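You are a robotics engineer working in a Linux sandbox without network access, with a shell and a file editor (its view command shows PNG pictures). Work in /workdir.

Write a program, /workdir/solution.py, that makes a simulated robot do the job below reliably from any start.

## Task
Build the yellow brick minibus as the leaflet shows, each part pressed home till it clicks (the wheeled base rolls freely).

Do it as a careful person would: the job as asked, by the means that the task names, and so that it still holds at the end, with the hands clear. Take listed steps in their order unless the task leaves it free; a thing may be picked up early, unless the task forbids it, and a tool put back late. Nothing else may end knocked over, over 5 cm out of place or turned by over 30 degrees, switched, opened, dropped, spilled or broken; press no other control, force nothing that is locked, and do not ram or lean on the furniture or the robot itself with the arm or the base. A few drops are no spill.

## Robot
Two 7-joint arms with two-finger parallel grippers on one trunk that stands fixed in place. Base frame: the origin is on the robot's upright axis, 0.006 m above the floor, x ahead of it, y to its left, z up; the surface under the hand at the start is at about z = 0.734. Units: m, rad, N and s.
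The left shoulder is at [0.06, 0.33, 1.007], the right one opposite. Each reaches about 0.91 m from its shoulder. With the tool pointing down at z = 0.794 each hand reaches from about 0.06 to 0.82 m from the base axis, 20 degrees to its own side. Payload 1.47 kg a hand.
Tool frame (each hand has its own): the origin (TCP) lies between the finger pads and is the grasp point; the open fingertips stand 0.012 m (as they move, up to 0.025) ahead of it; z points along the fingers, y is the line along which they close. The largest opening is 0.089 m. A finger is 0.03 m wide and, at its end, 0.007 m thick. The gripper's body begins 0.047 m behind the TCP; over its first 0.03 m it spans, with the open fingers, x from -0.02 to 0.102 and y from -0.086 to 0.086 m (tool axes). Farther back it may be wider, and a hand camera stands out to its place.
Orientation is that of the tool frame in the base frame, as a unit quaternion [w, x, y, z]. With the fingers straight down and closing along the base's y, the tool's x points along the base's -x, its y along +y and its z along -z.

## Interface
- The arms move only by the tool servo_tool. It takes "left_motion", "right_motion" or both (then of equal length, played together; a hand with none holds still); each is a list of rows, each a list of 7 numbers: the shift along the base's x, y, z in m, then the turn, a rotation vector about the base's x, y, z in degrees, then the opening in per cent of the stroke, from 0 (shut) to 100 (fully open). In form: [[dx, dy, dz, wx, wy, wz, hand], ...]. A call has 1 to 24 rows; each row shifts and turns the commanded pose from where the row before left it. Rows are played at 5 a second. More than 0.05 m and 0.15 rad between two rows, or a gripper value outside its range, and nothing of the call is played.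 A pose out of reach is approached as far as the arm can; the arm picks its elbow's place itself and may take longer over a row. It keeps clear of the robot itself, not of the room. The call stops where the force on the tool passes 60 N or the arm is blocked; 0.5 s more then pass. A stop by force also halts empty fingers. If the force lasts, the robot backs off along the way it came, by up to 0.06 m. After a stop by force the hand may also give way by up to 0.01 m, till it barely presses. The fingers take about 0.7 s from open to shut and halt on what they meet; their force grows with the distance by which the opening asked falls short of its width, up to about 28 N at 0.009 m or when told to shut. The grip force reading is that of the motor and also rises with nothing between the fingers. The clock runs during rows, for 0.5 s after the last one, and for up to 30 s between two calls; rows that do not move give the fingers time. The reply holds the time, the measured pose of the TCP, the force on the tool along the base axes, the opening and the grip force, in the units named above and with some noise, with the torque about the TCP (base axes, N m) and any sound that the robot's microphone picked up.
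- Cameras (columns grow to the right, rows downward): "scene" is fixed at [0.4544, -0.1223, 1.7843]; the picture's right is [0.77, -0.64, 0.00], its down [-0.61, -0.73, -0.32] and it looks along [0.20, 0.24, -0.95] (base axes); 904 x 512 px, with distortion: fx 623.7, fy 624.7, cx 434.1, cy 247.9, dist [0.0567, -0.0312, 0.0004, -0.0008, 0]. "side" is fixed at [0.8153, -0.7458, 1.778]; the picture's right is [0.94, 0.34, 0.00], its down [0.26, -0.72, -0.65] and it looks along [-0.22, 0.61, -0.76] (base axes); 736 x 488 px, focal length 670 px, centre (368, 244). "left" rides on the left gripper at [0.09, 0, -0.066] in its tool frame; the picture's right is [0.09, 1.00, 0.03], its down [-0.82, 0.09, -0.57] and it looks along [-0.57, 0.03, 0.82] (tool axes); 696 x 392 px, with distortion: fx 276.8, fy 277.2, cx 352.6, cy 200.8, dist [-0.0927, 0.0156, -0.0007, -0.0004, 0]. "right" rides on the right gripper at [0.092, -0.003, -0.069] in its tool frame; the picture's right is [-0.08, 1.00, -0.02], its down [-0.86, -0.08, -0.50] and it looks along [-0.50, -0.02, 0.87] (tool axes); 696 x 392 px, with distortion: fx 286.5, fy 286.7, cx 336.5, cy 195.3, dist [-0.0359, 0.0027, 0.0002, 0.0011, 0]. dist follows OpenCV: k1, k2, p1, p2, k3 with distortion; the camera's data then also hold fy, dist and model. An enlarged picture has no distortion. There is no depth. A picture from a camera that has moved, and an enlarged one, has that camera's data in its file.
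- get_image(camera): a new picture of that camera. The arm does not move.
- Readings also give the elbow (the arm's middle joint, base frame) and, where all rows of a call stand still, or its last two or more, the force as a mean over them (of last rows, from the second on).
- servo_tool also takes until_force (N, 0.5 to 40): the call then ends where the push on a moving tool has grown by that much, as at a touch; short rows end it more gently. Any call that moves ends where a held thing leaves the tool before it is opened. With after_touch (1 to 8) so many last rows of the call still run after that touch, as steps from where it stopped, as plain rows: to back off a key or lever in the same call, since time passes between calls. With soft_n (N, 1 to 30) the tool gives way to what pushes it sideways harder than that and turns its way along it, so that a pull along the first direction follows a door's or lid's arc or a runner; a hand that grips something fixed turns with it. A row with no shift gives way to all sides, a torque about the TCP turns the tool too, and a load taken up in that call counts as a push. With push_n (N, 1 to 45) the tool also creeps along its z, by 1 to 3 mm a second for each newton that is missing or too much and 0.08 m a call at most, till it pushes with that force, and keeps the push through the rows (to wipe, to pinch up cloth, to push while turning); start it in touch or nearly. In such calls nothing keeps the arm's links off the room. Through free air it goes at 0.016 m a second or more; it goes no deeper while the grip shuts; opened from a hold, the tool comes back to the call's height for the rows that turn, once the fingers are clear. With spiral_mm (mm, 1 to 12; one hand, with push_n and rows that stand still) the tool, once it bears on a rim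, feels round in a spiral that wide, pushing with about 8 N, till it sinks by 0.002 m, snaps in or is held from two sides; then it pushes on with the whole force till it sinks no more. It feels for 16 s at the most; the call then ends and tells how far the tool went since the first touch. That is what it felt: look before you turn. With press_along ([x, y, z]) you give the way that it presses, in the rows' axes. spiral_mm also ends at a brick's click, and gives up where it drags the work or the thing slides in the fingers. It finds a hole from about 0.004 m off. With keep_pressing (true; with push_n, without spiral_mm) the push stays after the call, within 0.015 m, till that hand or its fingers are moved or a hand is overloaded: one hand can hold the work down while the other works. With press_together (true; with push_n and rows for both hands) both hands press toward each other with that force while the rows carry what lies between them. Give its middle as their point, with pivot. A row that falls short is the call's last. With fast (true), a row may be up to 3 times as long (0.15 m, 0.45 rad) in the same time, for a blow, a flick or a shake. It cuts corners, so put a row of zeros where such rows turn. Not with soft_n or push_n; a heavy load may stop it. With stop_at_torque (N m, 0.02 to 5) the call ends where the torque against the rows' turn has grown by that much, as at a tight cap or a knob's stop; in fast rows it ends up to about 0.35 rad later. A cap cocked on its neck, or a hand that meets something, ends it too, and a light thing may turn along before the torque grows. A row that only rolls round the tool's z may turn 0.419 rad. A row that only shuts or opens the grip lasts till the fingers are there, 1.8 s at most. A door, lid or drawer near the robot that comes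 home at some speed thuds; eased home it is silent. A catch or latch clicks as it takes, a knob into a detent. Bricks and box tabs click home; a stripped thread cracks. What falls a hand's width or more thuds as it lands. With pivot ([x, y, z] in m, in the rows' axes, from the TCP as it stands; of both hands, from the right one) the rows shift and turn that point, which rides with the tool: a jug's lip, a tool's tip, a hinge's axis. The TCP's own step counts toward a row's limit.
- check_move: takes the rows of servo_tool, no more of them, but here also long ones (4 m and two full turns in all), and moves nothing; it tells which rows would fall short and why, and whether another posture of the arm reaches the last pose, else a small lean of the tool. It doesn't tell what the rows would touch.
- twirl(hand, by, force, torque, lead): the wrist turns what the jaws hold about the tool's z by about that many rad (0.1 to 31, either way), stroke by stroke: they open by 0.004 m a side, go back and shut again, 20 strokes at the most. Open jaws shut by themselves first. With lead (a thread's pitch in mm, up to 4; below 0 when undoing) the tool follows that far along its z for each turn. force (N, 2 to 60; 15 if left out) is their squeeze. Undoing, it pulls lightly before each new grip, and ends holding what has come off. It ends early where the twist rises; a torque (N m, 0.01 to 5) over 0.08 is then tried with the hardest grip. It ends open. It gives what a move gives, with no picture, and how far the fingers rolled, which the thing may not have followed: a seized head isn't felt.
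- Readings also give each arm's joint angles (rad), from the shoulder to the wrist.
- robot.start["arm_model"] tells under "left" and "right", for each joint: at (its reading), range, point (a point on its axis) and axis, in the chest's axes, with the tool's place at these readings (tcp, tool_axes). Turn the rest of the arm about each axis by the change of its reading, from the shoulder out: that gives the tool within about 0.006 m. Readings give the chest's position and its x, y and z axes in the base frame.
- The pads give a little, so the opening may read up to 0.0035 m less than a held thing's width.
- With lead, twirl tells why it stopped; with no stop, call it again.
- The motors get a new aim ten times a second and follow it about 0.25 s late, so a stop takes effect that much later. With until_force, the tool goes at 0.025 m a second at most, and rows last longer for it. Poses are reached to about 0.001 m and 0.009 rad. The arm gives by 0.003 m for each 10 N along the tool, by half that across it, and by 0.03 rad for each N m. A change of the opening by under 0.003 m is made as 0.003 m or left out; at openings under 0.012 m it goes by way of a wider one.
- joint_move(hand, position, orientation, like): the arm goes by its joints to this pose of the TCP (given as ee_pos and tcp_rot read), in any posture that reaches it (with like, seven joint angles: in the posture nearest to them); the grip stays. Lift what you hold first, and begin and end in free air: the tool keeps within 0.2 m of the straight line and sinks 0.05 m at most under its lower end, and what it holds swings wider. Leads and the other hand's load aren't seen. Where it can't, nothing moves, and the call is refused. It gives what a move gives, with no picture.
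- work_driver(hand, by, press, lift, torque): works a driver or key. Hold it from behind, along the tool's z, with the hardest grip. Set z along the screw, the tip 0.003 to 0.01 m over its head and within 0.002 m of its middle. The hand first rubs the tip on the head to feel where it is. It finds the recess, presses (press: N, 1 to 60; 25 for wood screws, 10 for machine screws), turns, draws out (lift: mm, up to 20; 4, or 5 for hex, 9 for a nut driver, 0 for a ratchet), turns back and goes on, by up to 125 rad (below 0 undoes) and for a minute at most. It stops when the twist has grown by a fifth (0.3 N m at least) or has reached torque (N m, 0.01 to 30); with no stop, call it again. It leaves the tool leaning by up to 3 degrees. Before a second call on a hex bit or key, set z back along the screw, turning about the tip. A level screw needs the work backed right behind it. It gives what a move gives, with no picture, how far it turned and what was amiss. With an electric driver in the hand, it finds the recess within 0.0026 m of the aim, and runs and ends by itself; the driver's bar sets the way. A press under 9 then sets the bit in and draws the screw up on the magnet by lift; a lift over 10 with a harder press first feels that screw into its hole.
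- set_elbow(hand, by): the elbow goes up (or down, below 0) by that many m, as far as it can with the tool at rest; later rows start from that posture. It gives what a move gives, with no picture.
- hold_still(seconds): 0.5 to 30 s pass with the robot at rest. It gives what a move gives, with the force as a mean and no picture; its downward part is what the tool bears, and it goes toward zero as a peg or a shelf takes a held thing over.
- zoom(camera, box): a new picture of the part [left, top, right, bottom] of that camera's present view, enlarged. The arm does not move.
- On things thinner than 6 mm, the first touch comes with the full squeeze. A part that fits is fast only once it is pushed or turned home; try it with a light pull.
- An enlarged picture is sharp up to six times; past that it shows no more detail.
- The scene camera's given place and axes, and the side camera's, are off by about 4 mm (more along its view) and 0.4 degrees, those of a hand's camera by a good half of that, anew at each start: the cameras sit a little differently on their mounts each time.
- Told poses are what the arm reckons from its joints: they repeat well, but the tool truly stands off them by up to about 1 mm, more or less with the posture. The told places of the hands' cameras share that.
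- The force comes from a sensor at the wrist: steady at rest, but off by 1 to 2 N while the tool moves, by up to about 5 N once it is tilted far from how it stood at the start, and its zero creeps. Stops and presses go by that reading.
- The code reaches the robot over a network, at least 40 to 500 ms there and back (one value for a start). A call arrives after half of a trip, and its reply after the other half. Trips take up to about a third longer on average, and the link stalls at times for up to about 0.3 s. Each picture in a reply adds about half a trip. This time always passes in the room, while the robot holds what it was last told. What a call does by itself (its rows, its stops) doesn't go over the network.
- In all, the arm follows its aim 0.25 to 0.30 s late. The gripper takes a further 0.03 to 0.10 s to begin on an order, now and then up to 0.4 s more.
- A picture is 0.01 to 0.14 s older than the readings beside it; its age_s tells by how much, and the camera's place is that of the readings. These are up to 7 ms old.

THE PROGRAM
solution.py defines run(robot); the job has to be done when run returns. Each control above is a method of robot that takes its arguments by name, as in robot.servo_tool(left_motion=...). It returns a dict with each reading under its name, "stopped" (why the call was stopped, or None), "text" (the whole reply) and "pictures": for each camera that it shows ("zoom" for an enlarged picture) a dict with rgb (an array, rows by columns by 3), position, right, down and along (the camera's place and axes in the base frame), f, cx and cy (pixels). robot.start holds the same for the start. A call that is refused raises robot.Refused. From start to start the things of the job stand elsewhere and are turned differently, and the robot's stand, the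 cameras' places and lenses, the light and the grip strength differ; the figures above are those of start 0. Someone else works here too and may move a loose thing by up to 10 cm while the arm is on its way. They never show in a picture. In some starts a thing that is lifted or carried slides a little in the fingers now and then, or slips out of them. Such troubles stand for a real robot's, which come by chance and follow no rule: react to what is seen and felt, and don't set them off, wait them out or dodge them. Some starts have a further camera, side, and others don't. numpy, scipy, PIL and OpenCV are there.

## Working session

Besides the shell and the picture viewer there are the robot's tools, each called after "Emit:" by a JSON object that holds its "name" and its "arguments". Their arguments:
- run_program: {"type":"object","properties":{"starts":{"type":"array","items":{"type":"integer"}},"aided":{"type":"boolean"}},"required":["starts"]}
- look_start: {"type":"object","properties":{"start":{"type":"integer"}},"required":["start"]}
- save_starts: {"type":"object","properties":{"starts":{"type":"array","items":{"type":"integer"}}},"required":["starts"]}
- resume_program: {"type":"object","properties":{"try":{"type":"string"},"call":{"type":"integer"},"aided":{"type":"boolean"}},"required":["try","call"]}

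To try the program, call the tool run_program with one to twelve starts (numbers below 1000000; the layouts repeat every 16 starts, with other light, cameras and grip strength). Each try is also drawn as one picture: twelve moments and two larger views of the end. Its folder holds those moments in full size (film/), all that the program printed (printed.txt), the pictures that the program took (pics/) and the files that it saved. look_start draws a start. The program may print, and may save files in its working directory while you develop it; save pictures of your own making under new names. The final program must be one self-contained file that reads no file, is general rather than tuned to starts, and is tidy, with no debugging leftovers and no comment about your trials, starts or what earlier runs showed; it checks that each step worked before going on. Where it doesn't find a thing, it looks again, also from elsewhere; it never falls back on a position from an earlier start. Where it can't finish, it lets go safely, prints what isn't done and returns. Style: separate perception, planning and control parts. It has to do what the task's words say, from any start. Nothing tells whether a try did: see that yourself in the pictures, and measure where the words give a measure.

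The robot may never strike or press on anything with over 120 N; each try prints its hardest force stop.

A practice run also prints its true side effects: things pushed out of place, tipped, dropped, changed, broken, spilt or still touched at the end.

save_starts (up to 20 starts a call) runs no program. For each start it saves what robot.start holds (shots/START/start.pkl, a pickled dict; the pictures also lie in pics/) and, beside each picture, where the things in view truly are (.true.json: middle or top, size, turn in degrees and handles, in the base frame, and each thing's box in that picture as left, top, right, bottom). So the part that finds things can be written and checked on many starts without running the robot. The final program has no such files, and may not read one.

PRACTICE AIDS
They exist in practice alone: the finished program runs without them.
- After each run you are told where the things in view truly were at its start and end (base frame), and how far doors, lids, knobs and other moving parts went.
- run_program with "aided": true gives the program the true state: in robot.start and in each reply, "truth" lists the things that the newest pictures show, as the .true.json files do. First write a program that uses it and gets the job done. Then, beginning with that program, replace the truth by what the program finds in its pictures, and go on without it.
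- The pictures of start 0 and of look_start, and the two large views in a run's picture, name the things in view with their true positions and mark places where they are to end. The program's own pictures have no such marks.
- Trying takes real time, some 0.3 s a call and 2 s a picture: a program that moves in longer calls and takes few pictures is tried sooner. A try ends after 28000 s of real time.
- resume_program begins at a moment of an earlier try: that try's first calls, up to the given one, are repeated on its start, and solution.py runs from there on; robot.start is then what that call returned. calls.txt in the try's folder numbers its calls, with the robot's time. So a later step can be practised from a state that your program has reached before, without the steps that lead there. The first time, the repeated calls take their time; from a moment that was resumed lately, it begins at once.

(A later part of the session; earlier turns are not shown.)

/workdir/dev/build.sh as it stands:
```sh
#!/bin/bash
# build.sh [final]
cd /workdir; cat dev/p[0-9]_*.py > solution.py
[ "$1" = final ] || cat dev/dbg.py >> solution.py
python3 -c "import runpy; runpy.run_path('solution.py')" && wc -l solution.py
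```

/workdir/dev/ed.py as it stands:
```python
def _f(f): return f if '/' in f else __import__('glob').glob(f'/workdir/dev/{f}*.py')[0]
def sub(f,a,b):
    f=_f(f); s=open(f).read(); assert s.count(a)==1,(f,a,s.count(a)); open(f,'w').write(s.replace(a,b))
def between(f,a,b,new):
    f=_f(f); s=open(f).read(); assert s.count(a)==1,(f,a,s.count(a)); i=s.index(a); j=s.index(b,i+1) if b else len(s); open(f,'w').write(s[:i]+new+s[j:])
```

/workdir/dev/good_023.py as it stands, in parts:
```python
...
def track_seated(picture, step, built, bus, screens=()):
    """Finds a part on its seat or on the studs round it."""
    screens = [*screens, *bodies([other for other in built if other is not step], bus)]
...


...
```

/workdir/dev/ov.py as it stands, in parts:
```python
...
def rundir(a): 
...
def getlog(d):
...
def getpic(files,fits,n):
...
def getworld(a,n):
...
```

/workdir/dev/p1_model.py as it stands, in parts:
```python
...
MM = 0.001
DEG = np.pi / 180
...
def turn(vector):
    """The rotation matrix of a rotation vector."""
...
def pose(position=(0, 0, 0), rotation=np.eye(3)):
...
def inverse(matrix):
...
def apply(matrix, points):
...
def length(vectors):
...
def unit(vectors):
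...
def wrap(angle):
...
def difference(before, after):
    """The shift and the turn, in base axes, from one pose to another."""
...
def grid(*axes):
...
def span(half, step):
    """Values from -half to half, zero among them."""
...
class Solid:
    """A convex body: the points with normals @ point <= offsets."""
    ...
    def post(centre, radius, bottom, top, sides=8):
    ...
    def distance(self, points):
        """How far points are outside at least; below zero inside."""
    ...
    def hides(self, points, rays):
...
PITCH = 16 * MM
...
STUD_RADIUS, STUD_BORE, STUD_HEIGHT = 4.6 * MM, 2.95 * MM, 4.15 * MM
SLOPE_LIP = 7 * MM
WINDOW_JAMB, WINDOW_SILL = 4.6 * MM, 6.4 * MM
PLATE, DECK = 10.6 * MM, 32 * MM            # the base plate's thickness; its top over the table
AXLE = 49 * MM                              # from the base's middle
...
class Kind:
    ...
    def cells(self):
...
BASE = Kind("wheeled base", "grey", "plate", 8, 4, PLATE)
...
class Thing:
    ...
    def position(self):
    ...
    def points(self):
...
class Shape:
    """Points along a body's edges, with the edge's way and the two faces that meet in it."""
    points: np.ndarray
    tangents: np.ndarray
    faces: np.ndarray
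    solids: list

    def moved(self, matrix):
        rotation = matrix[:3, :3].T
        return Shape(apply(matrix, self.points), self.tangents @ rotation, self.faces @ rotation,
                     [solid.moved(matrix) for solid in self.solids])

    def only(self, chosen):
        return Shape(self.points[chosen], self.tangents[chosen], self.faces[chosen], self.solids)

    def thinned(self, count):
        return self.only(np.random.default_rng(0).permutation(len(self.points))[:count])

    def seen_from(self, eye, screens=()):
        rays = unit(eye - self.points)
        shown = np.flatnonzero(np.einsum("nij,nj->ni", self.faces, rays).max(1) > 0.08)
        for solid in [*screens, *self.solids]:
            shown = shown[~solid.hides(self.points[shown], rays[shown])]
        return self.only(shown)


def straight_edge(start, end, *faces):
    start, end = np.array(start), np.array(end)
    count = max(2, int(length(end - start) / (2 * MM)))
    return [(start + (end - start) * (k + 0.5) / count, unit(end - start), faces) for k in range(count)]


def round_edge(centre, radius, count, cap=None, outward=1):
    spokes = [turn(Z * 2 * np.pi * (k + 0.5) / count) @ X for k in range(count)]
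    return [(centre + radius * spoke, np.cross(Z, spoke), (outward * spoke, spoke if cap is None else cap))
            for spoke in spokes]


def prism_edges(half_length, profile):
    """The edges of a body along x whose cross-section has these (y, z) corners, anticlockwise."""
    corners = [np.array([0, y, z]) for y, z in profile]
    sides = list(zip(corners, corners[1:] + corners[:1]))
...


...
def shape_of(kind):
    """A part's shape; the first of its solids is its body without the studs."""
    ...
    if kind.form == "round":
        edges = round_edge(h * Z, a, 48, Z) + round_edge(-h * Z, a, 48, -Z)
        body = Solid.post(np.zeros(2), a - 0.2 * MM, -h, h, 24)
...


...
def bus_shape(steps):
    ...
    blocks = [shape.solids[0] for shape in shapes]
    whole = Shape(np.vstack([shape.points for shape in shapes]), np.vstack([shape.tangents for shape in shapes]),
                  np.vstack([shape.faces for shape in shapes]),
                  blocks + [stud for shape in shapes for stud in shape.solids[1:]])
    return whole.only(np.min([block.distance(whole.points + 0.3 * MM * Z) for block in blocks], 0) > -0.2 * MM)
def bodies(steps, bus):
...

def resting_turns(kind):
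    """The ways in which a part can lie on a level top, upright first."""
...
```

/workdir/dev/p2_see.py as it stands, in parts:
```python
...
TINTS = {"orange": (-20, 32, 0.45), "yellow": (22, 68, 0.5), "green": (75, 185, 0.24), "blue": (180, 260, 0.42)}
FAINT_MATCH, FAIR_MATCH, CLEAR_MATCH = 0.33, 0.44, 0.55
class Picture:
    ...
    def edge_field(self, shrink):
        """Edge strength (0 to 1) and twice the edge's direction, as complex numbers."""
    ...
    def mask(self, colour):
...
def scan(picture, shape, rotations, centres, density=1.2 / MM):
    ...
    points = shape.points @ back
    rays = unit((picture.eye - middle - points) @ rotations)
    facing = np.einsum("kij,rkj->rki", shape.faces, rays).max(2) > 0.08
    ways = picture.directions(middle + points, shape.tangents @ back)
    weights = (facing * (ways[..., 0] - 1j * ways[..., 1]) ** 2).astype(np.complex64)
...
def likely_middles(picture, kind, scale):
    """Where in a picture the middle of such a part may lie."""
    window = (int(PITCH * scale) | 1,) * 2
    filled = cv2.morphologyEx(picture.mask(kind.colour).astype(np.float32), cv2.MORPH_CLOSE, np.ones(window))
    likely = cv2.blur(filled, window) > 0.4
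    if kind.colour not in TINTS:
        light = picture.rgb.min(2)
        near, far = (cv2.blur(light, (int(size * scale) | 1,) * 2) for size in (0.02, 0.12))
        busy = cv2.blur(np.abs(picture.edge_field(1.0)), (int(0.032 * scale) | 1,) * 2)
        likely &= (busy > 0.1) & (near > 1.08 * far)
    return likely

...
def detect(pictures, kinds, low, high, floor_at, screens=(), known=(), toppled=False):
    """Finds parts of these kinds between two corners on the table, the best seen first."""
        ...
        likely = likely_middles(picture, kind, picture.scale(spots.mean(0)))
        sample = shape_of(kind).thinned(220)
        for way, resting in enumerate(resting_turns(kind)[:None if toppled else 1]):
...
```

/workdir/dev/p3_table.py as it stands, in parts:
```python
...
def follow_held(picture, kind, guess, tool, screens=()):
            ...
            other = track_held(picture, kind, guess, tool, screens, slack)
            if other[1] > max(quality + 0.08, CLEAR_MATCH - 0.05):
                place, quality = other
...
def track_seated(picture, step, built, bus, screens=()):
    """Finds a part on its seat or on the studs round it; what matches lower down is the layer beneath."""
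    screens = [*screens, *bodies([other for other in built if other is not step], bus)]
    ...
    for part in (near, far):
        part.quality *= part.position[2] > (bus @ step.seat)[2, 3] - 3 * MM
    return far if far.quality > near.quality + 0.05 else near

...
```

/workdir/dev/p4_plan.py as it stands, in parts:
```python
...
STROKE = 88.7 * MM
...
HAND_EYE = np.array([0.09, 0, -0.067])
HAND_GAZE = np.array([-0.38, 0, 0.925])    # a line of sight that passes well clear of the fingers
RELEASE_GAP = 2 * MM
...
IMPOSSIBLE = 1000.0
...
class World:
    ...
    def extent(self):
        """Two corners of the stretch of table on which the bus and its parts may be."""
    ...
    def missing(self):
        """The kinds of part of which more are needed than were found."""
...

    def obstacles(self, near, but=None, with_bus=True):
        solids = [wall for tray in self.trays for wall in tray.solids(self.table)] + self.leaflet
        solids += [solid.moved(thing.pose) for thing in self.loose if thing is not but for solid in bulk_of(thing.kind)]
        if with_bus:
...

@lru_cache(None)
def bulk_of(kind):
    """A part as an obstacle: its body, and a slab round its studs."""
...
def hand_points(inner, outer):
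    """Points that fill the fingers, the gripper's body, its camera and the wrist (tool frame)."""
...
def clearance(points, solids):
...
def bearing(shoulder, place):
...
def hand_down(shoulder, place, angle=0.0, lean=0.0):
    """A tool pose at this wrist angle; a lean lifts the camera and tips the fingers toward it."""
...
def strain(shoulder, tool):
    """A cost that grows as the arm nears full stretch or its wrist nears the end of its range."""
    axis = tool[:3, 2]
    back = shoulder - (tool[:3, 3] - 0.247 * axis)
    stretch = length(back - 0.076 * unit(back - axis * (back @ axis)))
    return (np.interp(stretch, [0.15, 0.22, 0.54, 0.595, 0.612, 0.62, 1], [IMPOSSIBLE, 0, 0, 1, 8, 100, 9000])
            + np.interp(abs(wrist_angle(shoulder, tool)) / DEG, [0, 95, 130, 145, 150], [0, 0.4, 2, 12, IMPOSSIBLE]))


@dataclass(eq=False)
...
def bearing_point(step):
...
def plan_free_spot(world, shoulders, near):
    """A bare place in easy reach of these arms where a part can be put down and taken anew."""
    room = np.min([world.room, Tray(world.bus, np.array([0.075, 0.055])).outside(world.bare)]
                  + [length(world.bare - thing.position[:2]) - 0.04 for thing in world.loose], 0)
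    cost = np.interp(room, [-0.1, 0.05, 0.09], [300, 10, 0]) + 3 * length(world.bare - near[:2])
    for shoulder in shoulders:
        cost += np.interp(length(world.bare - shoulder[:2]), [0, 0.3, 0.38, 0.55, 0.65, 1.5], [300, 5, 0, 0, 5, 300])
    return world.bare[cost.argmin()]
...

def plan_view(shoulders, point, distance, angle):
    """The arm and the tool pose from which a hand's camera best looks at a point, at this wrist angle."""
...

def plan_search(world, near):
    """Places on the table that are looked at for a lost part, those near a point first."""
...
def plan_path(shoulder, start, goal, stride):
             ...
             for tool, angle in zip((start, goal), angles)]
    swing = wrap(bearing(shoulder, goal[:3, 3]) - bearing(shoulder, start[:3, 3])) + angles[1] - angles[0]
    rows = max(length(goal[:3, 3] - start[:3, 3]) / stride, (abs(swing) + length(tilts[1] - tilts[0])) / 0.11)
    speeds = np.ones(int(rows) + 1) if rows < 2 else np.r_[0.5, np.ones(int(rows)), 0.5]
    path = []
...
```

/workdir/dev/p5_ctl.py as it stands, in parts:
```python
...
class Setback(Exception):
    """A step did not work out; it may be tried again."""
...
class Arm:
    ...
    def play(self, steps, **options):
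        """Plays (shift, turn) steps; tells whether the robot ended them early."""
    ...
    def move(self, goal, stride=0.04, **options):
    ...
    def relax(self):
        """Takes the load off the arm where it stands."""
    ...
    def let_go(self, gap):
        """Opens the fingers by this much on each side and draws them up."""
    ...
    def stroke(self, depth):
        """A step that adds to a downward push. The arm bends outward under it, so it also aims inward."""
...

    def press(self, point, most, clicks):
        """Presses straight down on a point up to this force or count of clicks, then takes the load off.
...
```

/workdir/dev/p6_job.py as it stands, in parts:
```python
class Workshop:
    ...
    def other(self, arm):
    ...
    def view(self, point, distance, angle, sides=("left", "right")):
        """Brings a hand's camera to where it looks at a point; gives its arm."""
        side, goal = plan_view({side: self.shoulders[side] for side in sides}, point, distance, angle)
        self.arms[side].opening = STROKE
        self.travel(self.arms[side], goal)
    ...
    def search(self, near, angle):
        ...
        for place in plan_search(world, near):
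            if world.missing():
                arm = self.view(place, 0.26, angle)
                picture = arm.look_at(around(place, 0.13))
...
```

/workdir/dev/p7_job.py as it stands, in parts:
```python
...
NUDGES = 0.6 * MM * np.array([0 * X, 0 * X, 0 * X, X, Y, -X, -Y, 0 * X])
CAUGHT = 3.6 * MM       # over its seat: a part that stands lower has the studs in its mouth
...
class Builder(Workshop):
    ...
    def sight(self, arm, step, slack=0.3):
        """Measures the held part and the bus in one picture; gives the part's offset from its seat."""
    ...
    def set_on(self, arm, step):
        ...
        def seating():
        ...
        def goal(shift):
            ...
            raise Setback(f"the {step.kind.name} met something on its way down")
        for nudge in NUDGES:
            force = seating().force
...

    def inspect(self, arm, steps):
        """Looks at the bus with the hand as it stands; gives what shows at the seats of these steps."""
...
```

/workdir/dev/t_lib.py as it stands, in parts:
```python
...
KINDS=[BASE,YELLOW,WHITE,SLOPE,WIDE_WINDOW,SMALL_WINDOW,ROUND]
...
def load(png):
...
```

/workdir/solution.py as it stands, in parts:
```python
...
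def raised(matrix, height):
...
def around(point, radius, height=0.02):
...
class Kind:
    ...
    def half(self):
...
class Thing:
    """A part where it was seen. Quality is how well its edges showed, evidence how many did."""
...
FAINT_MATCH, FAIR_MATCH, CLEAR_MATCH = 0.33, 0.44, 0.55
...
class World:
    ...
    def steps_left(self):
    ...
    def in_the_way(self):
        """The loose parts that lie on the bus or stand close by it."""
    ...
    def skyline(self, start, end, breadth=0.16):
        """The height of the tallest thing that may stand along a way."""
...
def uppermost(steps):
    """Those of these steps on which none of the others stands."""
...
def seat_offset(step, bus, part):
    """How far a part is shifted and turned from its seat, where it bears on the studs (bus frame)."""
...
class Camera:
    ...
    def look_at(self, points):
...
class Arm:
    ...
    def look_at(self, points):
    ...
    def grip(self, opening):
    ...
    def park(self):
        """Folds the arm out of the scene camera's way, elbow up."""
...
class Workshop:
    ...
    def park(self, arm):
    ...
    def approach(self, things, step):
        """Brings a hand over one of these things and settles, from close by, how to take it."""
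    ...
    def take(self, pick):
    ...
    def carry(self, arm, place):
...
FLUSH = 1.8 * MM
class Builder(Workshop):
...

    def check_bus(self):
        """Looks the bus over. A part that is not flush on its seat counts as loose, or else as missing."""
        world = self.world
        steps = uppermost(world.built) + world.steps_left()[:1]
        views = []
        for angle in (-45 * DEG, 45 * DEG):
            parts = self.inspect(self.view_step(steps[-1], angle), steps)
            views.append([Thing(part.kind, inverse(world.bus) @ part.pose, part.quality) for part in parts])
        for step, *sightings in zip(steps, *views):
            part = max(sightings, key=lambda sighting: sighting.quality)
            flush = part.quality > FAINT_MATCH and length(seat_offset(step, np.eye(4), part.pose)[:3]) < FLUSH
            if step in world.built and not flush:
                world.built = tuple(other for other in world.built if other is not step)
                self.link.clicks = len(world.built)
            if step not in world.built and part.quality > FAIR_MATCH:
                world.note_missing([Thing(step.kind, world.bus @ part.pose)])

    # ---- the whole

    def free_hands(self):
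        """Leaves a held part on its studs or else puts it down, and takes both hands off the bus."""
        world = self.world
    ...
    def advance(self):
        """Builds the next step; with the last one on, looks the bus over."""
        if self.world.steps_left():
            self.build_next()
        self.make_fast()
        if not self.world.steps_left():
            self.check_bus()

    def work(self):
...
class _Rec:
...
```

View /workdir/pics/m.png

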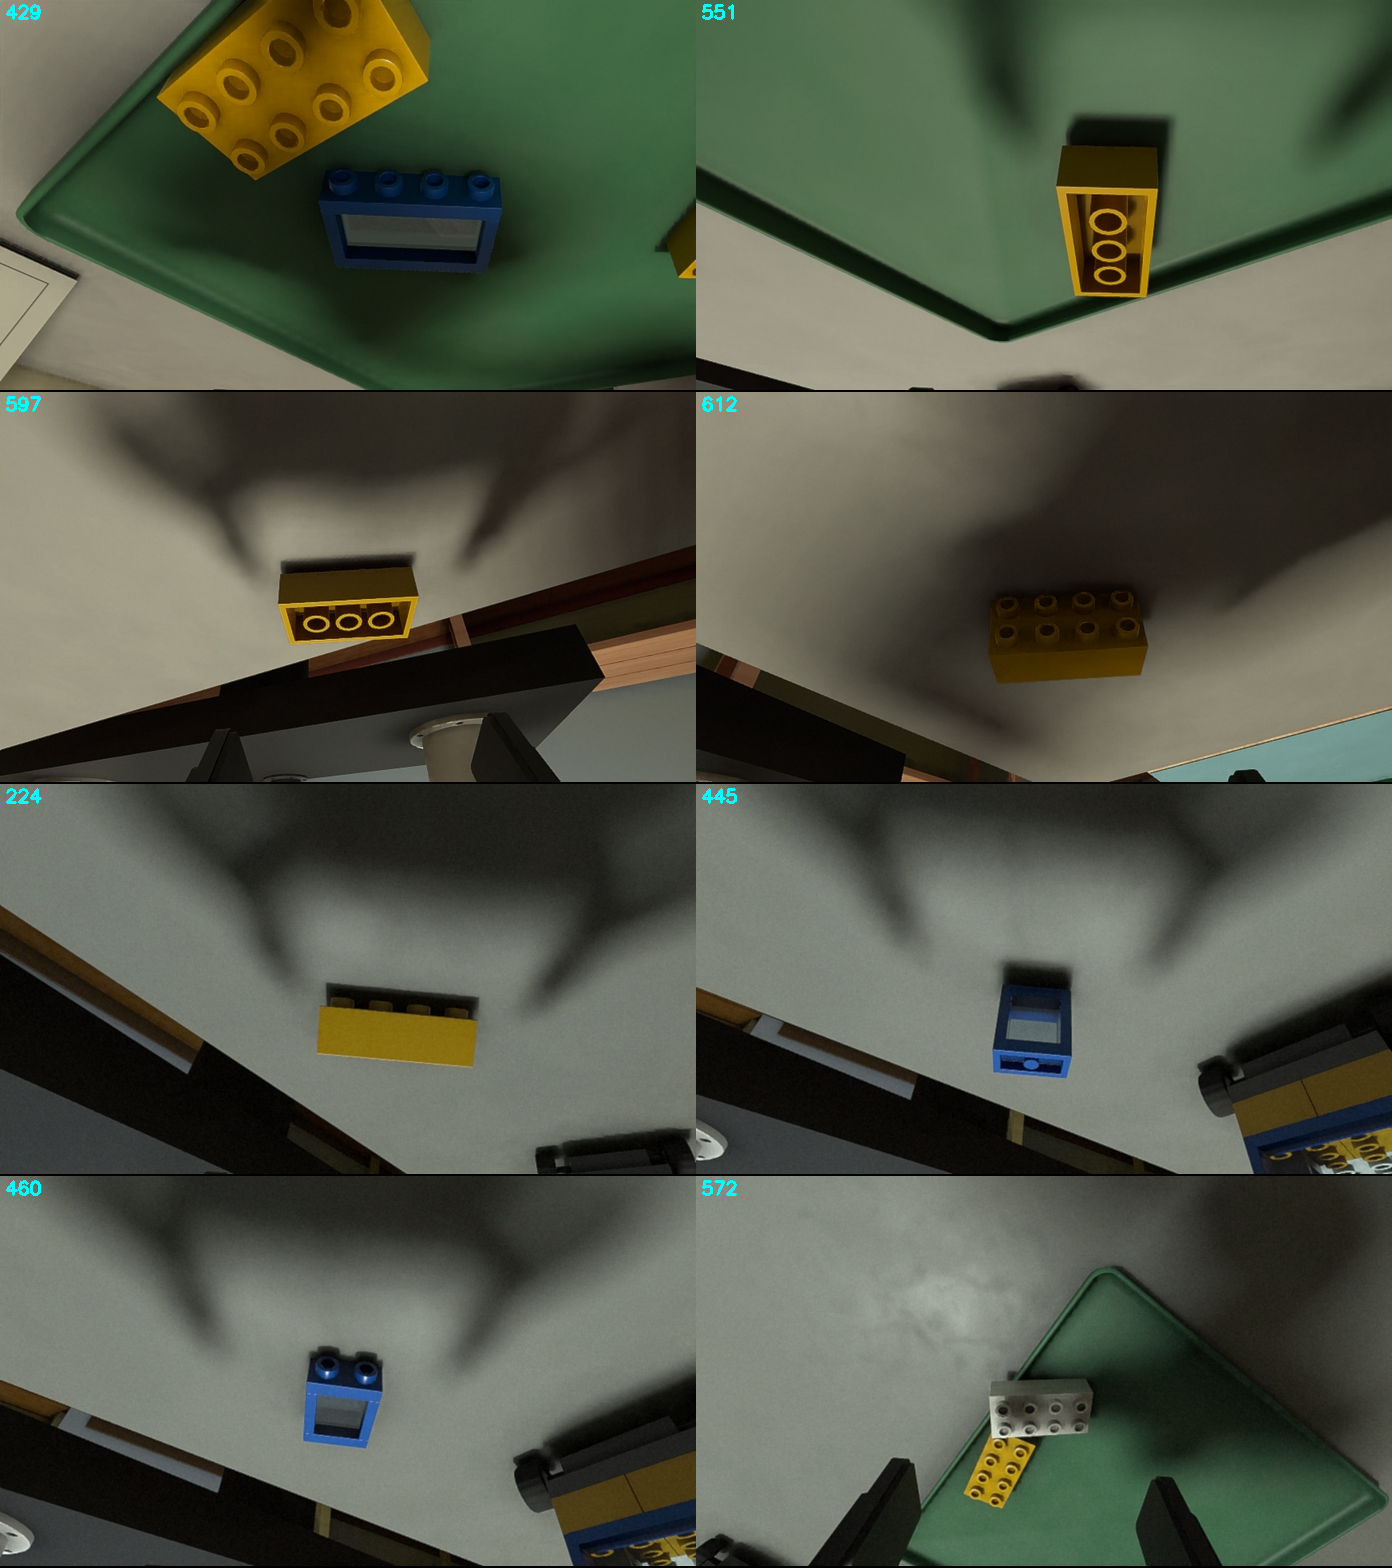

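```bash
cd /workdir/dev && python3 - <<'E'
from ed import *
# ---------- model
sub('p1','''SLOPE_LIP = 7 * MM
''','''SLOPE_LIP = 7 * MM
WALL, TUBE_RADIUS = 2.3 * MM, 6.5 * MM      # of the hollow underside
''')
between('p1','''    """Points along a body's edges, with the edge's way''','''def prism_edges''','''    """Points along a body's edges, with the edge's way and the two faces that meet in it.

    The points of small rings crowd together when seen edge-on, so each counts only from some steepness on.
    """
    points: np.ndarray
    tangents: np.ndarray
    faces: np.ndarray
    steepness: np.ndarray
    solids: list

    def moved(self, matrix):
        rotation = matrix[:3, :3].T
        return Shape(apply(matrix, self.points), self.tangents @ rotation, self.faces @ rotation, self.steepness,
                     [solid.moved(matrix) for solid in self.solids])

    def only(self, chosen):
        return Shape(self.points[chosen], self.tangents[chosen], self.faces[chosen], self.steepness[chosen], self.solids)

    def thinned(self, count):
        return self.only(np.random.default_rng(0).permutation(len(self.points))[:count])

    def facing(self, rays):
        return (np.einsum("kij,...kj->...ki", self.faces, rays).max(-1) > 0.08) & (np.abs(rays[..., 2]) >= self.steepness)

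    def seen_from(self, eye, screens=()):
        rays = unit(eye - self.points)
        shown = np.flatnonzero(self.facing(rays))
        for solid in [*screens, *self.solids]:
            shown = shown[~solid.hides(self.points[shown], rays[shown])]
        return self.only(shown)


def straight_edge(start, end, *faces):
    start, end = np.array(start), np.array(end)
    count = max(2, int(length(end - start) / (2 * MM)))
    return [(start + (end - start) * (k + 0.5) / count, unit(end - start), faces, 0.0) for k in range(count)]


def round_edge(centre, radius, count, cap=None, outward=1, steepness=(0.3, 0.5)):
    spokes = [turn(Z * 2 * np.pi * (k + 0.5) / count) @ X for k in range(count)]
    return [(centre + radius * spoke, np.cross(Z, spoke), (outward * spoke, spoke if cap is None else cap), least)
            for spoke, least in zip(spokes, itertools.cycle(steepness))]


def opening_edges(middle, one_half, other_half):
    """The edges of a square opening in the face that lies round this middle."""
    return [point for out, along in ((one_half, other_half), (other_half, one_half)) for side in (middle + out, middle - out)
            for point in straight_edge(side - along, side + along, unit(middle), unit(middle))]


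''')
between('p1','''        edges = round_edge(h * Z, a, 48, Z)''','''@lru_cache(None)
def bus_shape''','''        edges = [point for cap in (Z, -Z) for point in round_edge(h * cap, a, 48, cap, steepness=[0])]
        body = Solid.post(np.zeros(2), a - 0.2 * MM, -h, h, 24)
    else:
        front = [(b, SLOPE_LIP - h), (0, h)] if kind.form == "slope" else [(b, h)]
        edges, body = prism_edges(a, [(-b, -h), (b, -h), *front, (-b, h)])
        edges += opening_edges(-h * Z, (a - WALL) * X, (b - WALL) * Y)
    if kind.form == "window":
        for side in (Y, -Y):
            edges += opening_edges(b * side, (a - WINDOW_JAMB) * X, (h - WINDOW_SILL) * Z)
    if kind.rows == 2:
        for x in kind.cells[2::2, 0] - PITCH / 2:
            edges += round_edge(np.array([x, 0, -h]), TUBE_RADIUS, 16, -Z, outward=0)
    solids = [body]
    for stud in kind.studs:
        top = np.r_[stud, h + STUD_HEIGHT]
        edges += round_edge(top, STUD_RADIUS, 14, Z, steepness=(0.01, 0.4, 0.2))
        edges += round_edge(top, STUD_BORE, 12, Z, outward=-1) + round_edge(np.r_[stud, h], STUD_RADIUS + 0.1 * MM, 14)
        solids.append(Solid.post(stud, 0.9 * STUD_RADIUS, h, h + STUD_HEIGHT))
    return Shape(*map(np.array, zip(*edges)), solids)


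''')
sub('p1','''    whole = Shape(np.vstack([shape.points for shape in shapes]), np.vstack([shape.tangents for shape in shapes]),
                  np.vstack([shape.faces for shape in shapes]),
                  blocks + [stud for shape in shapes for stud in shape.solids[1:]])''','''    columns = zip(*[(shape.points, shape.tangents, shape.faces, shape.steepness) for shape in shapes])
    whole = Shape(*map(np.concatenate, columns), blocks + [stud for shape in shapes for stud in shape.solids[1:]])''')
sub('p1','''def resting_turns(kind):''','''def sinks_into(kind, place, solids):
    """Whether a part would have to lie some millimetres deep in one of these bodies."""
    core = apply(place, grid(*[np.linspace(-1, 1, 4)] * 3) * (kind.half - 3 * MM))
    return any(solid.distance(core).min() < 0 for solid in solids)


def resting_turns(kind):''')
sub('p2','''    rays = unit((picture.eye - middle - points) @ rotations)
    facing = np.einsum("kij,rkj->rki", shape.faces, rays).max(2) > 0.08
''','''    facing = shape.facing(unit((picture.eye - middle - points) @ rotations))
''')
sub('p2','''    window = (int(PITCH * scale) | 1,) * 2
    filled = cv2.morphologyEx(picture.mask(kind.colour).astype(np.float32), cv2.MORPH_CLOSE, np.ones(window))
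    likely = cv2.blur(filled, window) > 0.4
    if kind.colour not in TINTS:
        light = picture.rgb.min(2)
        near, far = (cv2.blur(light, (int(size * scale) | 1,) * 2) for size in (0.02, 0.12))
        busy = cv2.blur(np.abs(picture.edge_field(1.0)), (int(0.032 * scale) | 1,) * 2)
        likely &= (busy > 0.1) & (near > 1.08 * far)
''','''    def square(size):
        return (int(size * scale) | 1,) * 2

    filled = cv2.morphologyEx(picture.mask(kind.colour).astype(np.float32), cv2.MORPH_CLOSE, np.ones(square(0.8 * kind.height)))
    likely = cv2.blur(filled, square(PITCH)) > 0.4
    if kind.colour not in TINTS:
        near, far = (cv2.blur(picture.rgb.min(2), square(size)) for size in (0.02, 0.12))
        likely &= (cv2.blur(np.abs(picture.edge_field(1.0)), square(2 * PITCH)) > 0.1) & (near > 1.08 * far)
''')
sub('p2','sample = shape_of(kind).thinned(220)','sample = shape_of(kind).thinned(260)')
# ---------- tracking
sub('p3','''            if other[1] > max(quality + 0.08, CLEAR_MATCH - 0.05):''','''            if other[1] > max(quality + 0.08, CLEAR_MATCH - 0.05) and not sinks_into(kind, other[0], screens):''')
sub('p3','''        part.quality *= part.position[2] > (bus @ step.seat)[2, 3] - 3 * MM
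''','''        part.quality *= not sinks_into(step.kind, part.pose, [*screens, shape_of(BASE).solids[0].moved(bus)])
''')
sub('p3','"""Finds a part on its seat or on the studs round it; what matches lower down is the layer beneath."""','"""Finds a part on its seat or on the studs round it."""')
# ---------- planning
sub('p4','''    def obstacles(self, near, but=None, with_bus=True):
        solids = [wall for tray in self.trays for wall in tray.solids(self.table)] + self.leaflet
''','''    def fences(self):
        """What lies beyond the trays on either side counts as solid, since furniture may stand there."""
        low, high = self.extent()
        return [Solid(np.array([Y]), low[1:] - 0.04), Solid(np.array([-Y]), -high[1:] - 0.04)]

    def obstacles(self, near, but=None, with_bus=True):
        solids = [wall for tray in self.trays for wall in tray.solids(self.table)] + self.leaflet + self.fences()
''')
between('p4','def plan_view(','def plan_search','''def plan_view(world, shoulders, point, distance, angle):
    """The cost, the arm and the tool pose for a hand's camera to look at a point, at about this wrist angle."""
    options = []
    for (side, shoulder), lean, change in itertools.product(shoulders.items(), (0, 15 * DEG, 30 * DEG), span(1.2, 0.4)):
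        tool = hand_down(shoulder, point, angle + change, lean) @ pose(-HAND_EYE - distance * HAND_GAZE)
        margin = clearance(apply(tool, hand_points(STROKE, STROKE)), world.leaflet + world.fences())
        options.append((strain(shoulder, tool) + IMPOSSIBLE * (margin < 0.02) + lean + 3 * abs(change)
                        + length(point - shoulder), side, tool))
    return min(options, key=lambda option: option[0])


''')
sub('p4','''    axis = tool[:3, 2]
    back = shoulder - (tool[:3, 3] - 0.247 * axis)
    stretch = length(back - 0.076 * unit(back - axis * (back @ axis)))
    return (np.interp(stretch, [0.15, 0.22, 0.54, 0.595, 0.612, 0.62, 1], [IMPOSSIBLE, 0, 0, 1, 8, 100, 9000])
''','''    axis = tool[:3, 2]
    wrist = tool[:3, 3] - 0.247 * axis
    back = shoulder - wrist
    stretch = length(back - 0.076 * unit(back - axis * (back @ axis)))
    return (np.interp(stretch, [0.15, 0.22, 0.54, 0.595, 0.612, 0.62, 1], [IMPOSSIBLE, 0, 0, 1, 8, 100, 9000])
            + np.interp(wrist[0], [0.18, 0.26], [20, 0])
''')
sub('p4','"""A cost that grows as the arm nears full stretch or its wrist nears the end of its range."""','"""A cost that grows as the arm nears full stretch, or its wrist the trunk or the end of its range."""')
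sub('p4','''    cost = np.interp(room, [-0.1, 0.05, 0.09], [300, 10, 0]) + 3 * length(world.bare - near[:2])
''','''    cost = np.interp(room, [-0.1, 0.05, 0.09], [300, 10, 0]) + 3 * length(world.bare - near[:2])
    cost += np.interp(world.bare[:, 0] - world.bare[:, 0].min(), [0.04, 0.14], [3, 0])
''')
sub('p4','''"""A bare place in easy reach of these arms where a part can be put down and taken anew."""''','''"""A bare place for a part, in easy reach of these arms and back from the table's edge."""''')
sub('p4','''    swing = wrap(bearing(shoulder, goal[:3, 3]) - bearing(shoulder, start[:3, 3])) + angles[1] - angles[0]
    rows = max(length(goal[:3, 3] - start[:3, 3]) / stride, (abs(swing) + length(tilts[1] - tilts[0])) / 0.11)
''','''    way = np.linspace(start[:3, 3], goal[:3, 3], 11)
    swing = np.abs(10 * wrap(np.diff(bearing(shoulder, way.T))) + angles[1] - angles[0]).max()
    rows = max(length(way[-1] - way[0]) / stride, (swing + length(tilts[1] - tilts[0])) / 0.125)
''')
sub('p6','''        side, goal = plan_view({side: self.shoulders[side] for side in sides}, point, distance, angle)
''','''        _, side, goal = plan_view(self.world, {side: self.shoulders[side] for side in sides}, point, distance, angle)
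''')
sub('p6','''            if world.missing():
                arm = self.view(place, 0.26, angle)''','''            if world.missing() and plan_view(world, self.shoulders, place, 0.26, angle)[0] < 10:
                arm = self.view(place, 0.26, angle)''')
# ---------- seating
sub('p5','''    def press(self, point, most, clicks):''','''    def alight(self, goal):
        """Goes the last millimetres to a pose in which the load touches, and bears on it lightly."""
        self.tare = self.tare + self.wrench
        self.play([difference(self.tool, goal) / 2] * 2 + [self.stroke(1.8 * MM)], until_force=8)

    def press(self, point, most, clicks):''')
between('p7','''        for nudge in NUDGES:''','''    def inspect(''','''        for number, nudge in enumerate(NUDGES):
            force = seating().force
            arm.move(goal(nudge + (STUD_HEIGHT + 3 * MM) * Z))
            bus_came_along = self.sight(arm, step)[2] < CAUGHT
            arm.alight(goal(nudge + (CAUGHT - 0.4 * MM - 4 * MM * bus_came_along) * Z))
            height = self.sight(arm, step)[2]
            if height < STUD_HEIGHT + 1.5 * MM * (number == 2) or bus_came_along:
                part = arm.tool @ arm.load.pose
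                arm.press(apply(world.bus, np.minimum(bearing_point(step), [AXLE - 4 * MM, 1, 1])), force, clicks)
                arm.load.pose = inverse(arm.tool) @ part
                if self.link.clicks >= clicks or height < CAUGHT or self.sight(arm, step)[2] < CAUGHT:
                    arm.let_go(RELEASE_GAP)
                    return
            else:
                arm.relax()
        arm.move(goal(sidestep + clear * Z), 5 * MM)
        raise Setback(f"the {step.kind.name} does not find its studs")

''')
E
grep -n "def relax" -A4 p5_ctl.py; grep -n "def move" -A8 p5_ctl.py
```

```text
137:    def relax(self):
138-        """Takes the load off the arm where it stands."""
139-        self.play([difference(self.aim, self.tool) / 3] * 3)
140-
141-    def feel(self, goal, force=3.0, stride=2 * MM):
130:    def move(self, goal, stride=0.04, **options):
131-        self.parked = False
132-        path = [self.tool] + plan_path(self.shoulder, self.tool, goal, stride)
133-        stopped = self.play([difference(before, after) for before, after in zip(path, path[1:])], **options)
134-        self.aim = self.tool
135-        return stopped
136-
137-    def relax(self):
138-        """Takes the load off the arm where it stands."""
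```

```bash
cd /workdir/dev && python3 - <<'E'
from ed import *
sub('p5','''        self.play([difference(self.tool, goal) / 2] * 2 + [self.stroke(1.8 * MM)], until_force=8)''','''        above = raised(goal, 2.1 * MM)
        self.play([difference(self.tool, above), difference(above, goal), self.stroke(1.9 * MM)], until_force=8)''')
between('p7','''    def check_bus(self):''','''    # ---- the whole''','''    def check_bus(self):
        """Looks the bus over from two sides: for a part that stands on its studs, and for one that has come off."""
        world = self.world
        steps = uppermost(world.built) + world.steps_left()[:1]
        parts = {}
        for angle in (-45 * DEG, 45 * DEG):
            for step, part in zip(steps, self.inspect(self.view_step(steps[-1], angle), steps)):
                if step not in parts or part.quality > parts[step].quality:
                    parts[step] = Thing(step.kind, inverse(world.bus) @ part.pose, part.quality)
        standing = [step for step in world.steps_left()[:1] if parts[step].quality > CLEAR_MATCH]
        for step in uppermost(world.built + tuple(standing)):
            part = parts[step]
            gap = length(seat_offset(step, np.eye(4), part.pose)[:3]) if part.quality > FAINT_MATCH else np.inf
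            unexplained = self.link.clicks < len(world.built) or not world.steps_left()
            if step in world.built and gap > FLUSH and unexplained:
                world.built = tuple(other for other in world.built if other is not step)
                self.link.clicks = len(world.built)
            if step not in world.built and part.quality > FAIR_MATCH:
                world.loose.append(Thing(step.kind, world.bus @ part.pose))

''')
sub('p7','''        if self.world.steps_left():
            self.build_next()
        self.make_fast()
        if not self.world.steps_left():
            self.check_bus()
''','''        if not self.world.in_the_way():
            self.make_fast()
        if self.world.steps_left():
            self.build_next()
        if not self.world.steps_left():
            self.make_fast()
            self.check_bus()
''')
E
cat > farm.py <<'E'
def experiment(rec):
    b = Builder(rec); w = b.world
    rng = np.random.default_rng(int(rec.start['pictures']['scene']['position'][0] * 1e5)); K = int(rng.choice([0, 2, 4, 5, 6, 8])); _p('FARM', K)
    b.persist(b.survey); b.persist(b.place_base)
    for arm in sorted(b.arms.values(), key=lambda arm: arm.parked): b.persist(b.calibrate, arm)
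    b.persist(b.align_scene); b.persist(b.survey); b.choose_rear(); b.prepared = True
    while len(w.built) < K: b.persist(b.advance)
    for i in range(7):
        if not w.loose: break
        t = w.loose[rng.integers(len(w.loose))]
        try:
            arm = b.take(b.approach([t], None)); part = arm.tool @ arm.load.pose
            if i < 2: xy = apply(w.bus, rng.uniform(-1, 1, 3) * [0.05, 0.02 + 0.02 * i, 0])[:2]
            elif i % 2 and w.loose: xy = min(w.loose, key=lambda o: length(o.position - t.position)).position[:2] + rng.uniform(-.015, .015, 2)
            else:
                tr = min(w.trays, key=lambda tr: length(tr.pose[:2, 3] - t.position[:2]))
                c = [apply(tr.pose, np.r_[tr.half * v, 0])[:2] for u in [rng.uniform(-.7, .7)] for v in ((1, u), (-1, u), (u, 1), (u, -1))]
                xy = min(c, key=lambda p: p[0]) + rng.uniform(-.008, .014, 2)
            top = w.skyline(np.r_[xy, 0], np.r_[xy, 0], 0.1)
            b.carry(arm, pose([*xy, top + 0.012 + t.kind.half[2]], hand_down(arm.shoulder, np.r_[xy, 0], rng.uniform(-1, 1))[:3, :3] @ arm.load.pose[:3, :3]))
            arm.load = None; arm.grip(arm.width + 0.008); b.park(arm)
            p = np.r_[xy, w.table + 0.03]; b.scene.look_at(around(p, 0.11)); _snap(b); _p('DROPPED', t.kind.name, p)
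            a = b.view(p, 0.24, 0.0); a.look_at(around(p, 0.11))
        except Setback:
            if t in w.loose: w.loose.remove(t)
            b.free_hands()
E
cd .. && bash dev/build.sh && cat dev/farm.py >> solution.py; cat dev/t2.py | head -30
```

```text
2054 solution.py
from t_lib import *
V=pickle.load(open('runs/012_start5/views.pkl','rb'))+pickle.load(open('runs/012_start6/views.pkl','rb')); out=[]
for i,(t,hand,P,R,pic) in enumerate(V):
    p=Picture(pic,np.eye(4)); tr=true_things([t]); c=tr[0].position[:2]
    found=detect([p],[k for k in KINDS if (k is BASE)==(tr[0].kind is BASE)],c-.04,c+.04,lambda p:t['foot_top_z'][0])
    f=[f for f in found if length(f.position-tr[0].position)<.007 and f.kind is tr[0].kind and f.quality>.55]
    if not f: print(i,t); compare(found,tr); out.append(overlay(p,found))
if out: mont(out[:6],cols=3,w=600,h=338)
```

```bash
cd /workdir && nproc; cat > dev/t9.py <<'E'
"""scene regression on logged surveys: t9.py RUN:START..."""
import sys; A=sys.argv[1:]; sys.argv=['x']
from ov import *
from multiprocessing import Pool
def one(a):
    start,log,fits,files=getlog(rundir(a)); st=pickle.load(open(rundir(a)+'/log.pkl','rb'))[3]
    if not st: return a+' none'
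    n=min(st); w=getworld(a,n); ns=[]
    while log[n-1][0]=='zoom' and log[n-1][1]['box'][2]-log[n-1][1]['box'][0]<800: ns.append(n); n-=1
    ps=[getpic(files,fits,m) for m in ns]; t=time.time(); f=detect(ps,KINDS[1:],*w.extent(),w.floor_at,(),[Thing(BASE,w.bus)]); t1=time.time()
    g=detect(ps,KINDS[1:],*w.extent(),w.floor_at,(),[Thing(BASE,w.bus)]+f,True)
    return f'{a} {len(f)} q{min(x.quality for x in f):.2f} {t1-t:.0f}s | {time.time()-t1:.0f}s '+' '.join(f'{x.kind.name[:7]}{x.quality:.2f}{x.position[:2]}' for x in g[:3])+f' n{len(g)}'
with Pool(4) as p: print('\n'.join(p.map(one,A)))
E
cd dev; export OMP_NUM_THREADS=1 OPENBLAS_NUM_THREADS=1; time python3 t9.py 24:34 24:39 24:46 24:49 24:50 24:52 23:32 23:33 23:45 23:47 22:35 22:43
```

```text
2
24:34 12 q0.67 17s | 108s white b0.53[0.71  0.239] white b0.52[0.853 0.298] white b0.49[0.583 0.22 ] n20
24:39 12 q0.65 13s | 77s yellow 0.58[ 0.229 -0.11 ] yellow 0.58[ 0.224 -0.222] white b0.57[ 0.459 -0.215] n16
24:46 12 q0.67 11s | 67s white b0.50[0.947 0.223] white b0.46[0.501 0.026] orange 0.49[0.305 0.478] n12
24:49 12 q0.67 12s | 69s yellow 0.57[0.25  0.462] yellow 0.57[0.241 0.538] yellow 0.56[0.259 0.39 ] n8
24:50 12 q0.68 10s | 73s white b0.53[0.869 0.302] white b0.52[0.909 0.31 ] white b0.50[0.688 0.237] n12
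24:52 12 q0.64 12s | 80s white b0.59[ 0.641 -0.326] white b0.52[ 0.79  -0.026] yellow 0.46[0.548 0.331] n9
23:32 12 q0.59 18s | 99s yellow 0.58[0.234 0.436] yellow 0.57[0.24  0.378] yellow 0.56[0.253 0.246] n11
23:33 12 q0.61 16s | 94s yellow 0.58[0.271 0.28 ] yellow 0.57[0.285 0.164] yellow 0.56[0.263 0.347] n13
23:45 12 q0.67 13s | 73s white b0.50[0.777 0.156] white b0.47[ 0.942 -0.108] white b0.47[0.87  0.241] n10
23:47 12 q0.61 12s | 58s white b0.49[0.659 0.324] orange 0.46[0.931 0.094] n2
22:35 12 q0.66 14s | 53s white b0.53[0.939 0.276] white b0.51[0.828 0.5  ] white b0.49[0.718 0.336] n15
22:43 12 q0.67 11s | 39s white b0.56[0.769 0.499] white b0.55[0.711 0.184] white b0.54[0.774 0.177] n16
real	4m47.029s
user	9m16.726s
sys	0m0.886s
```

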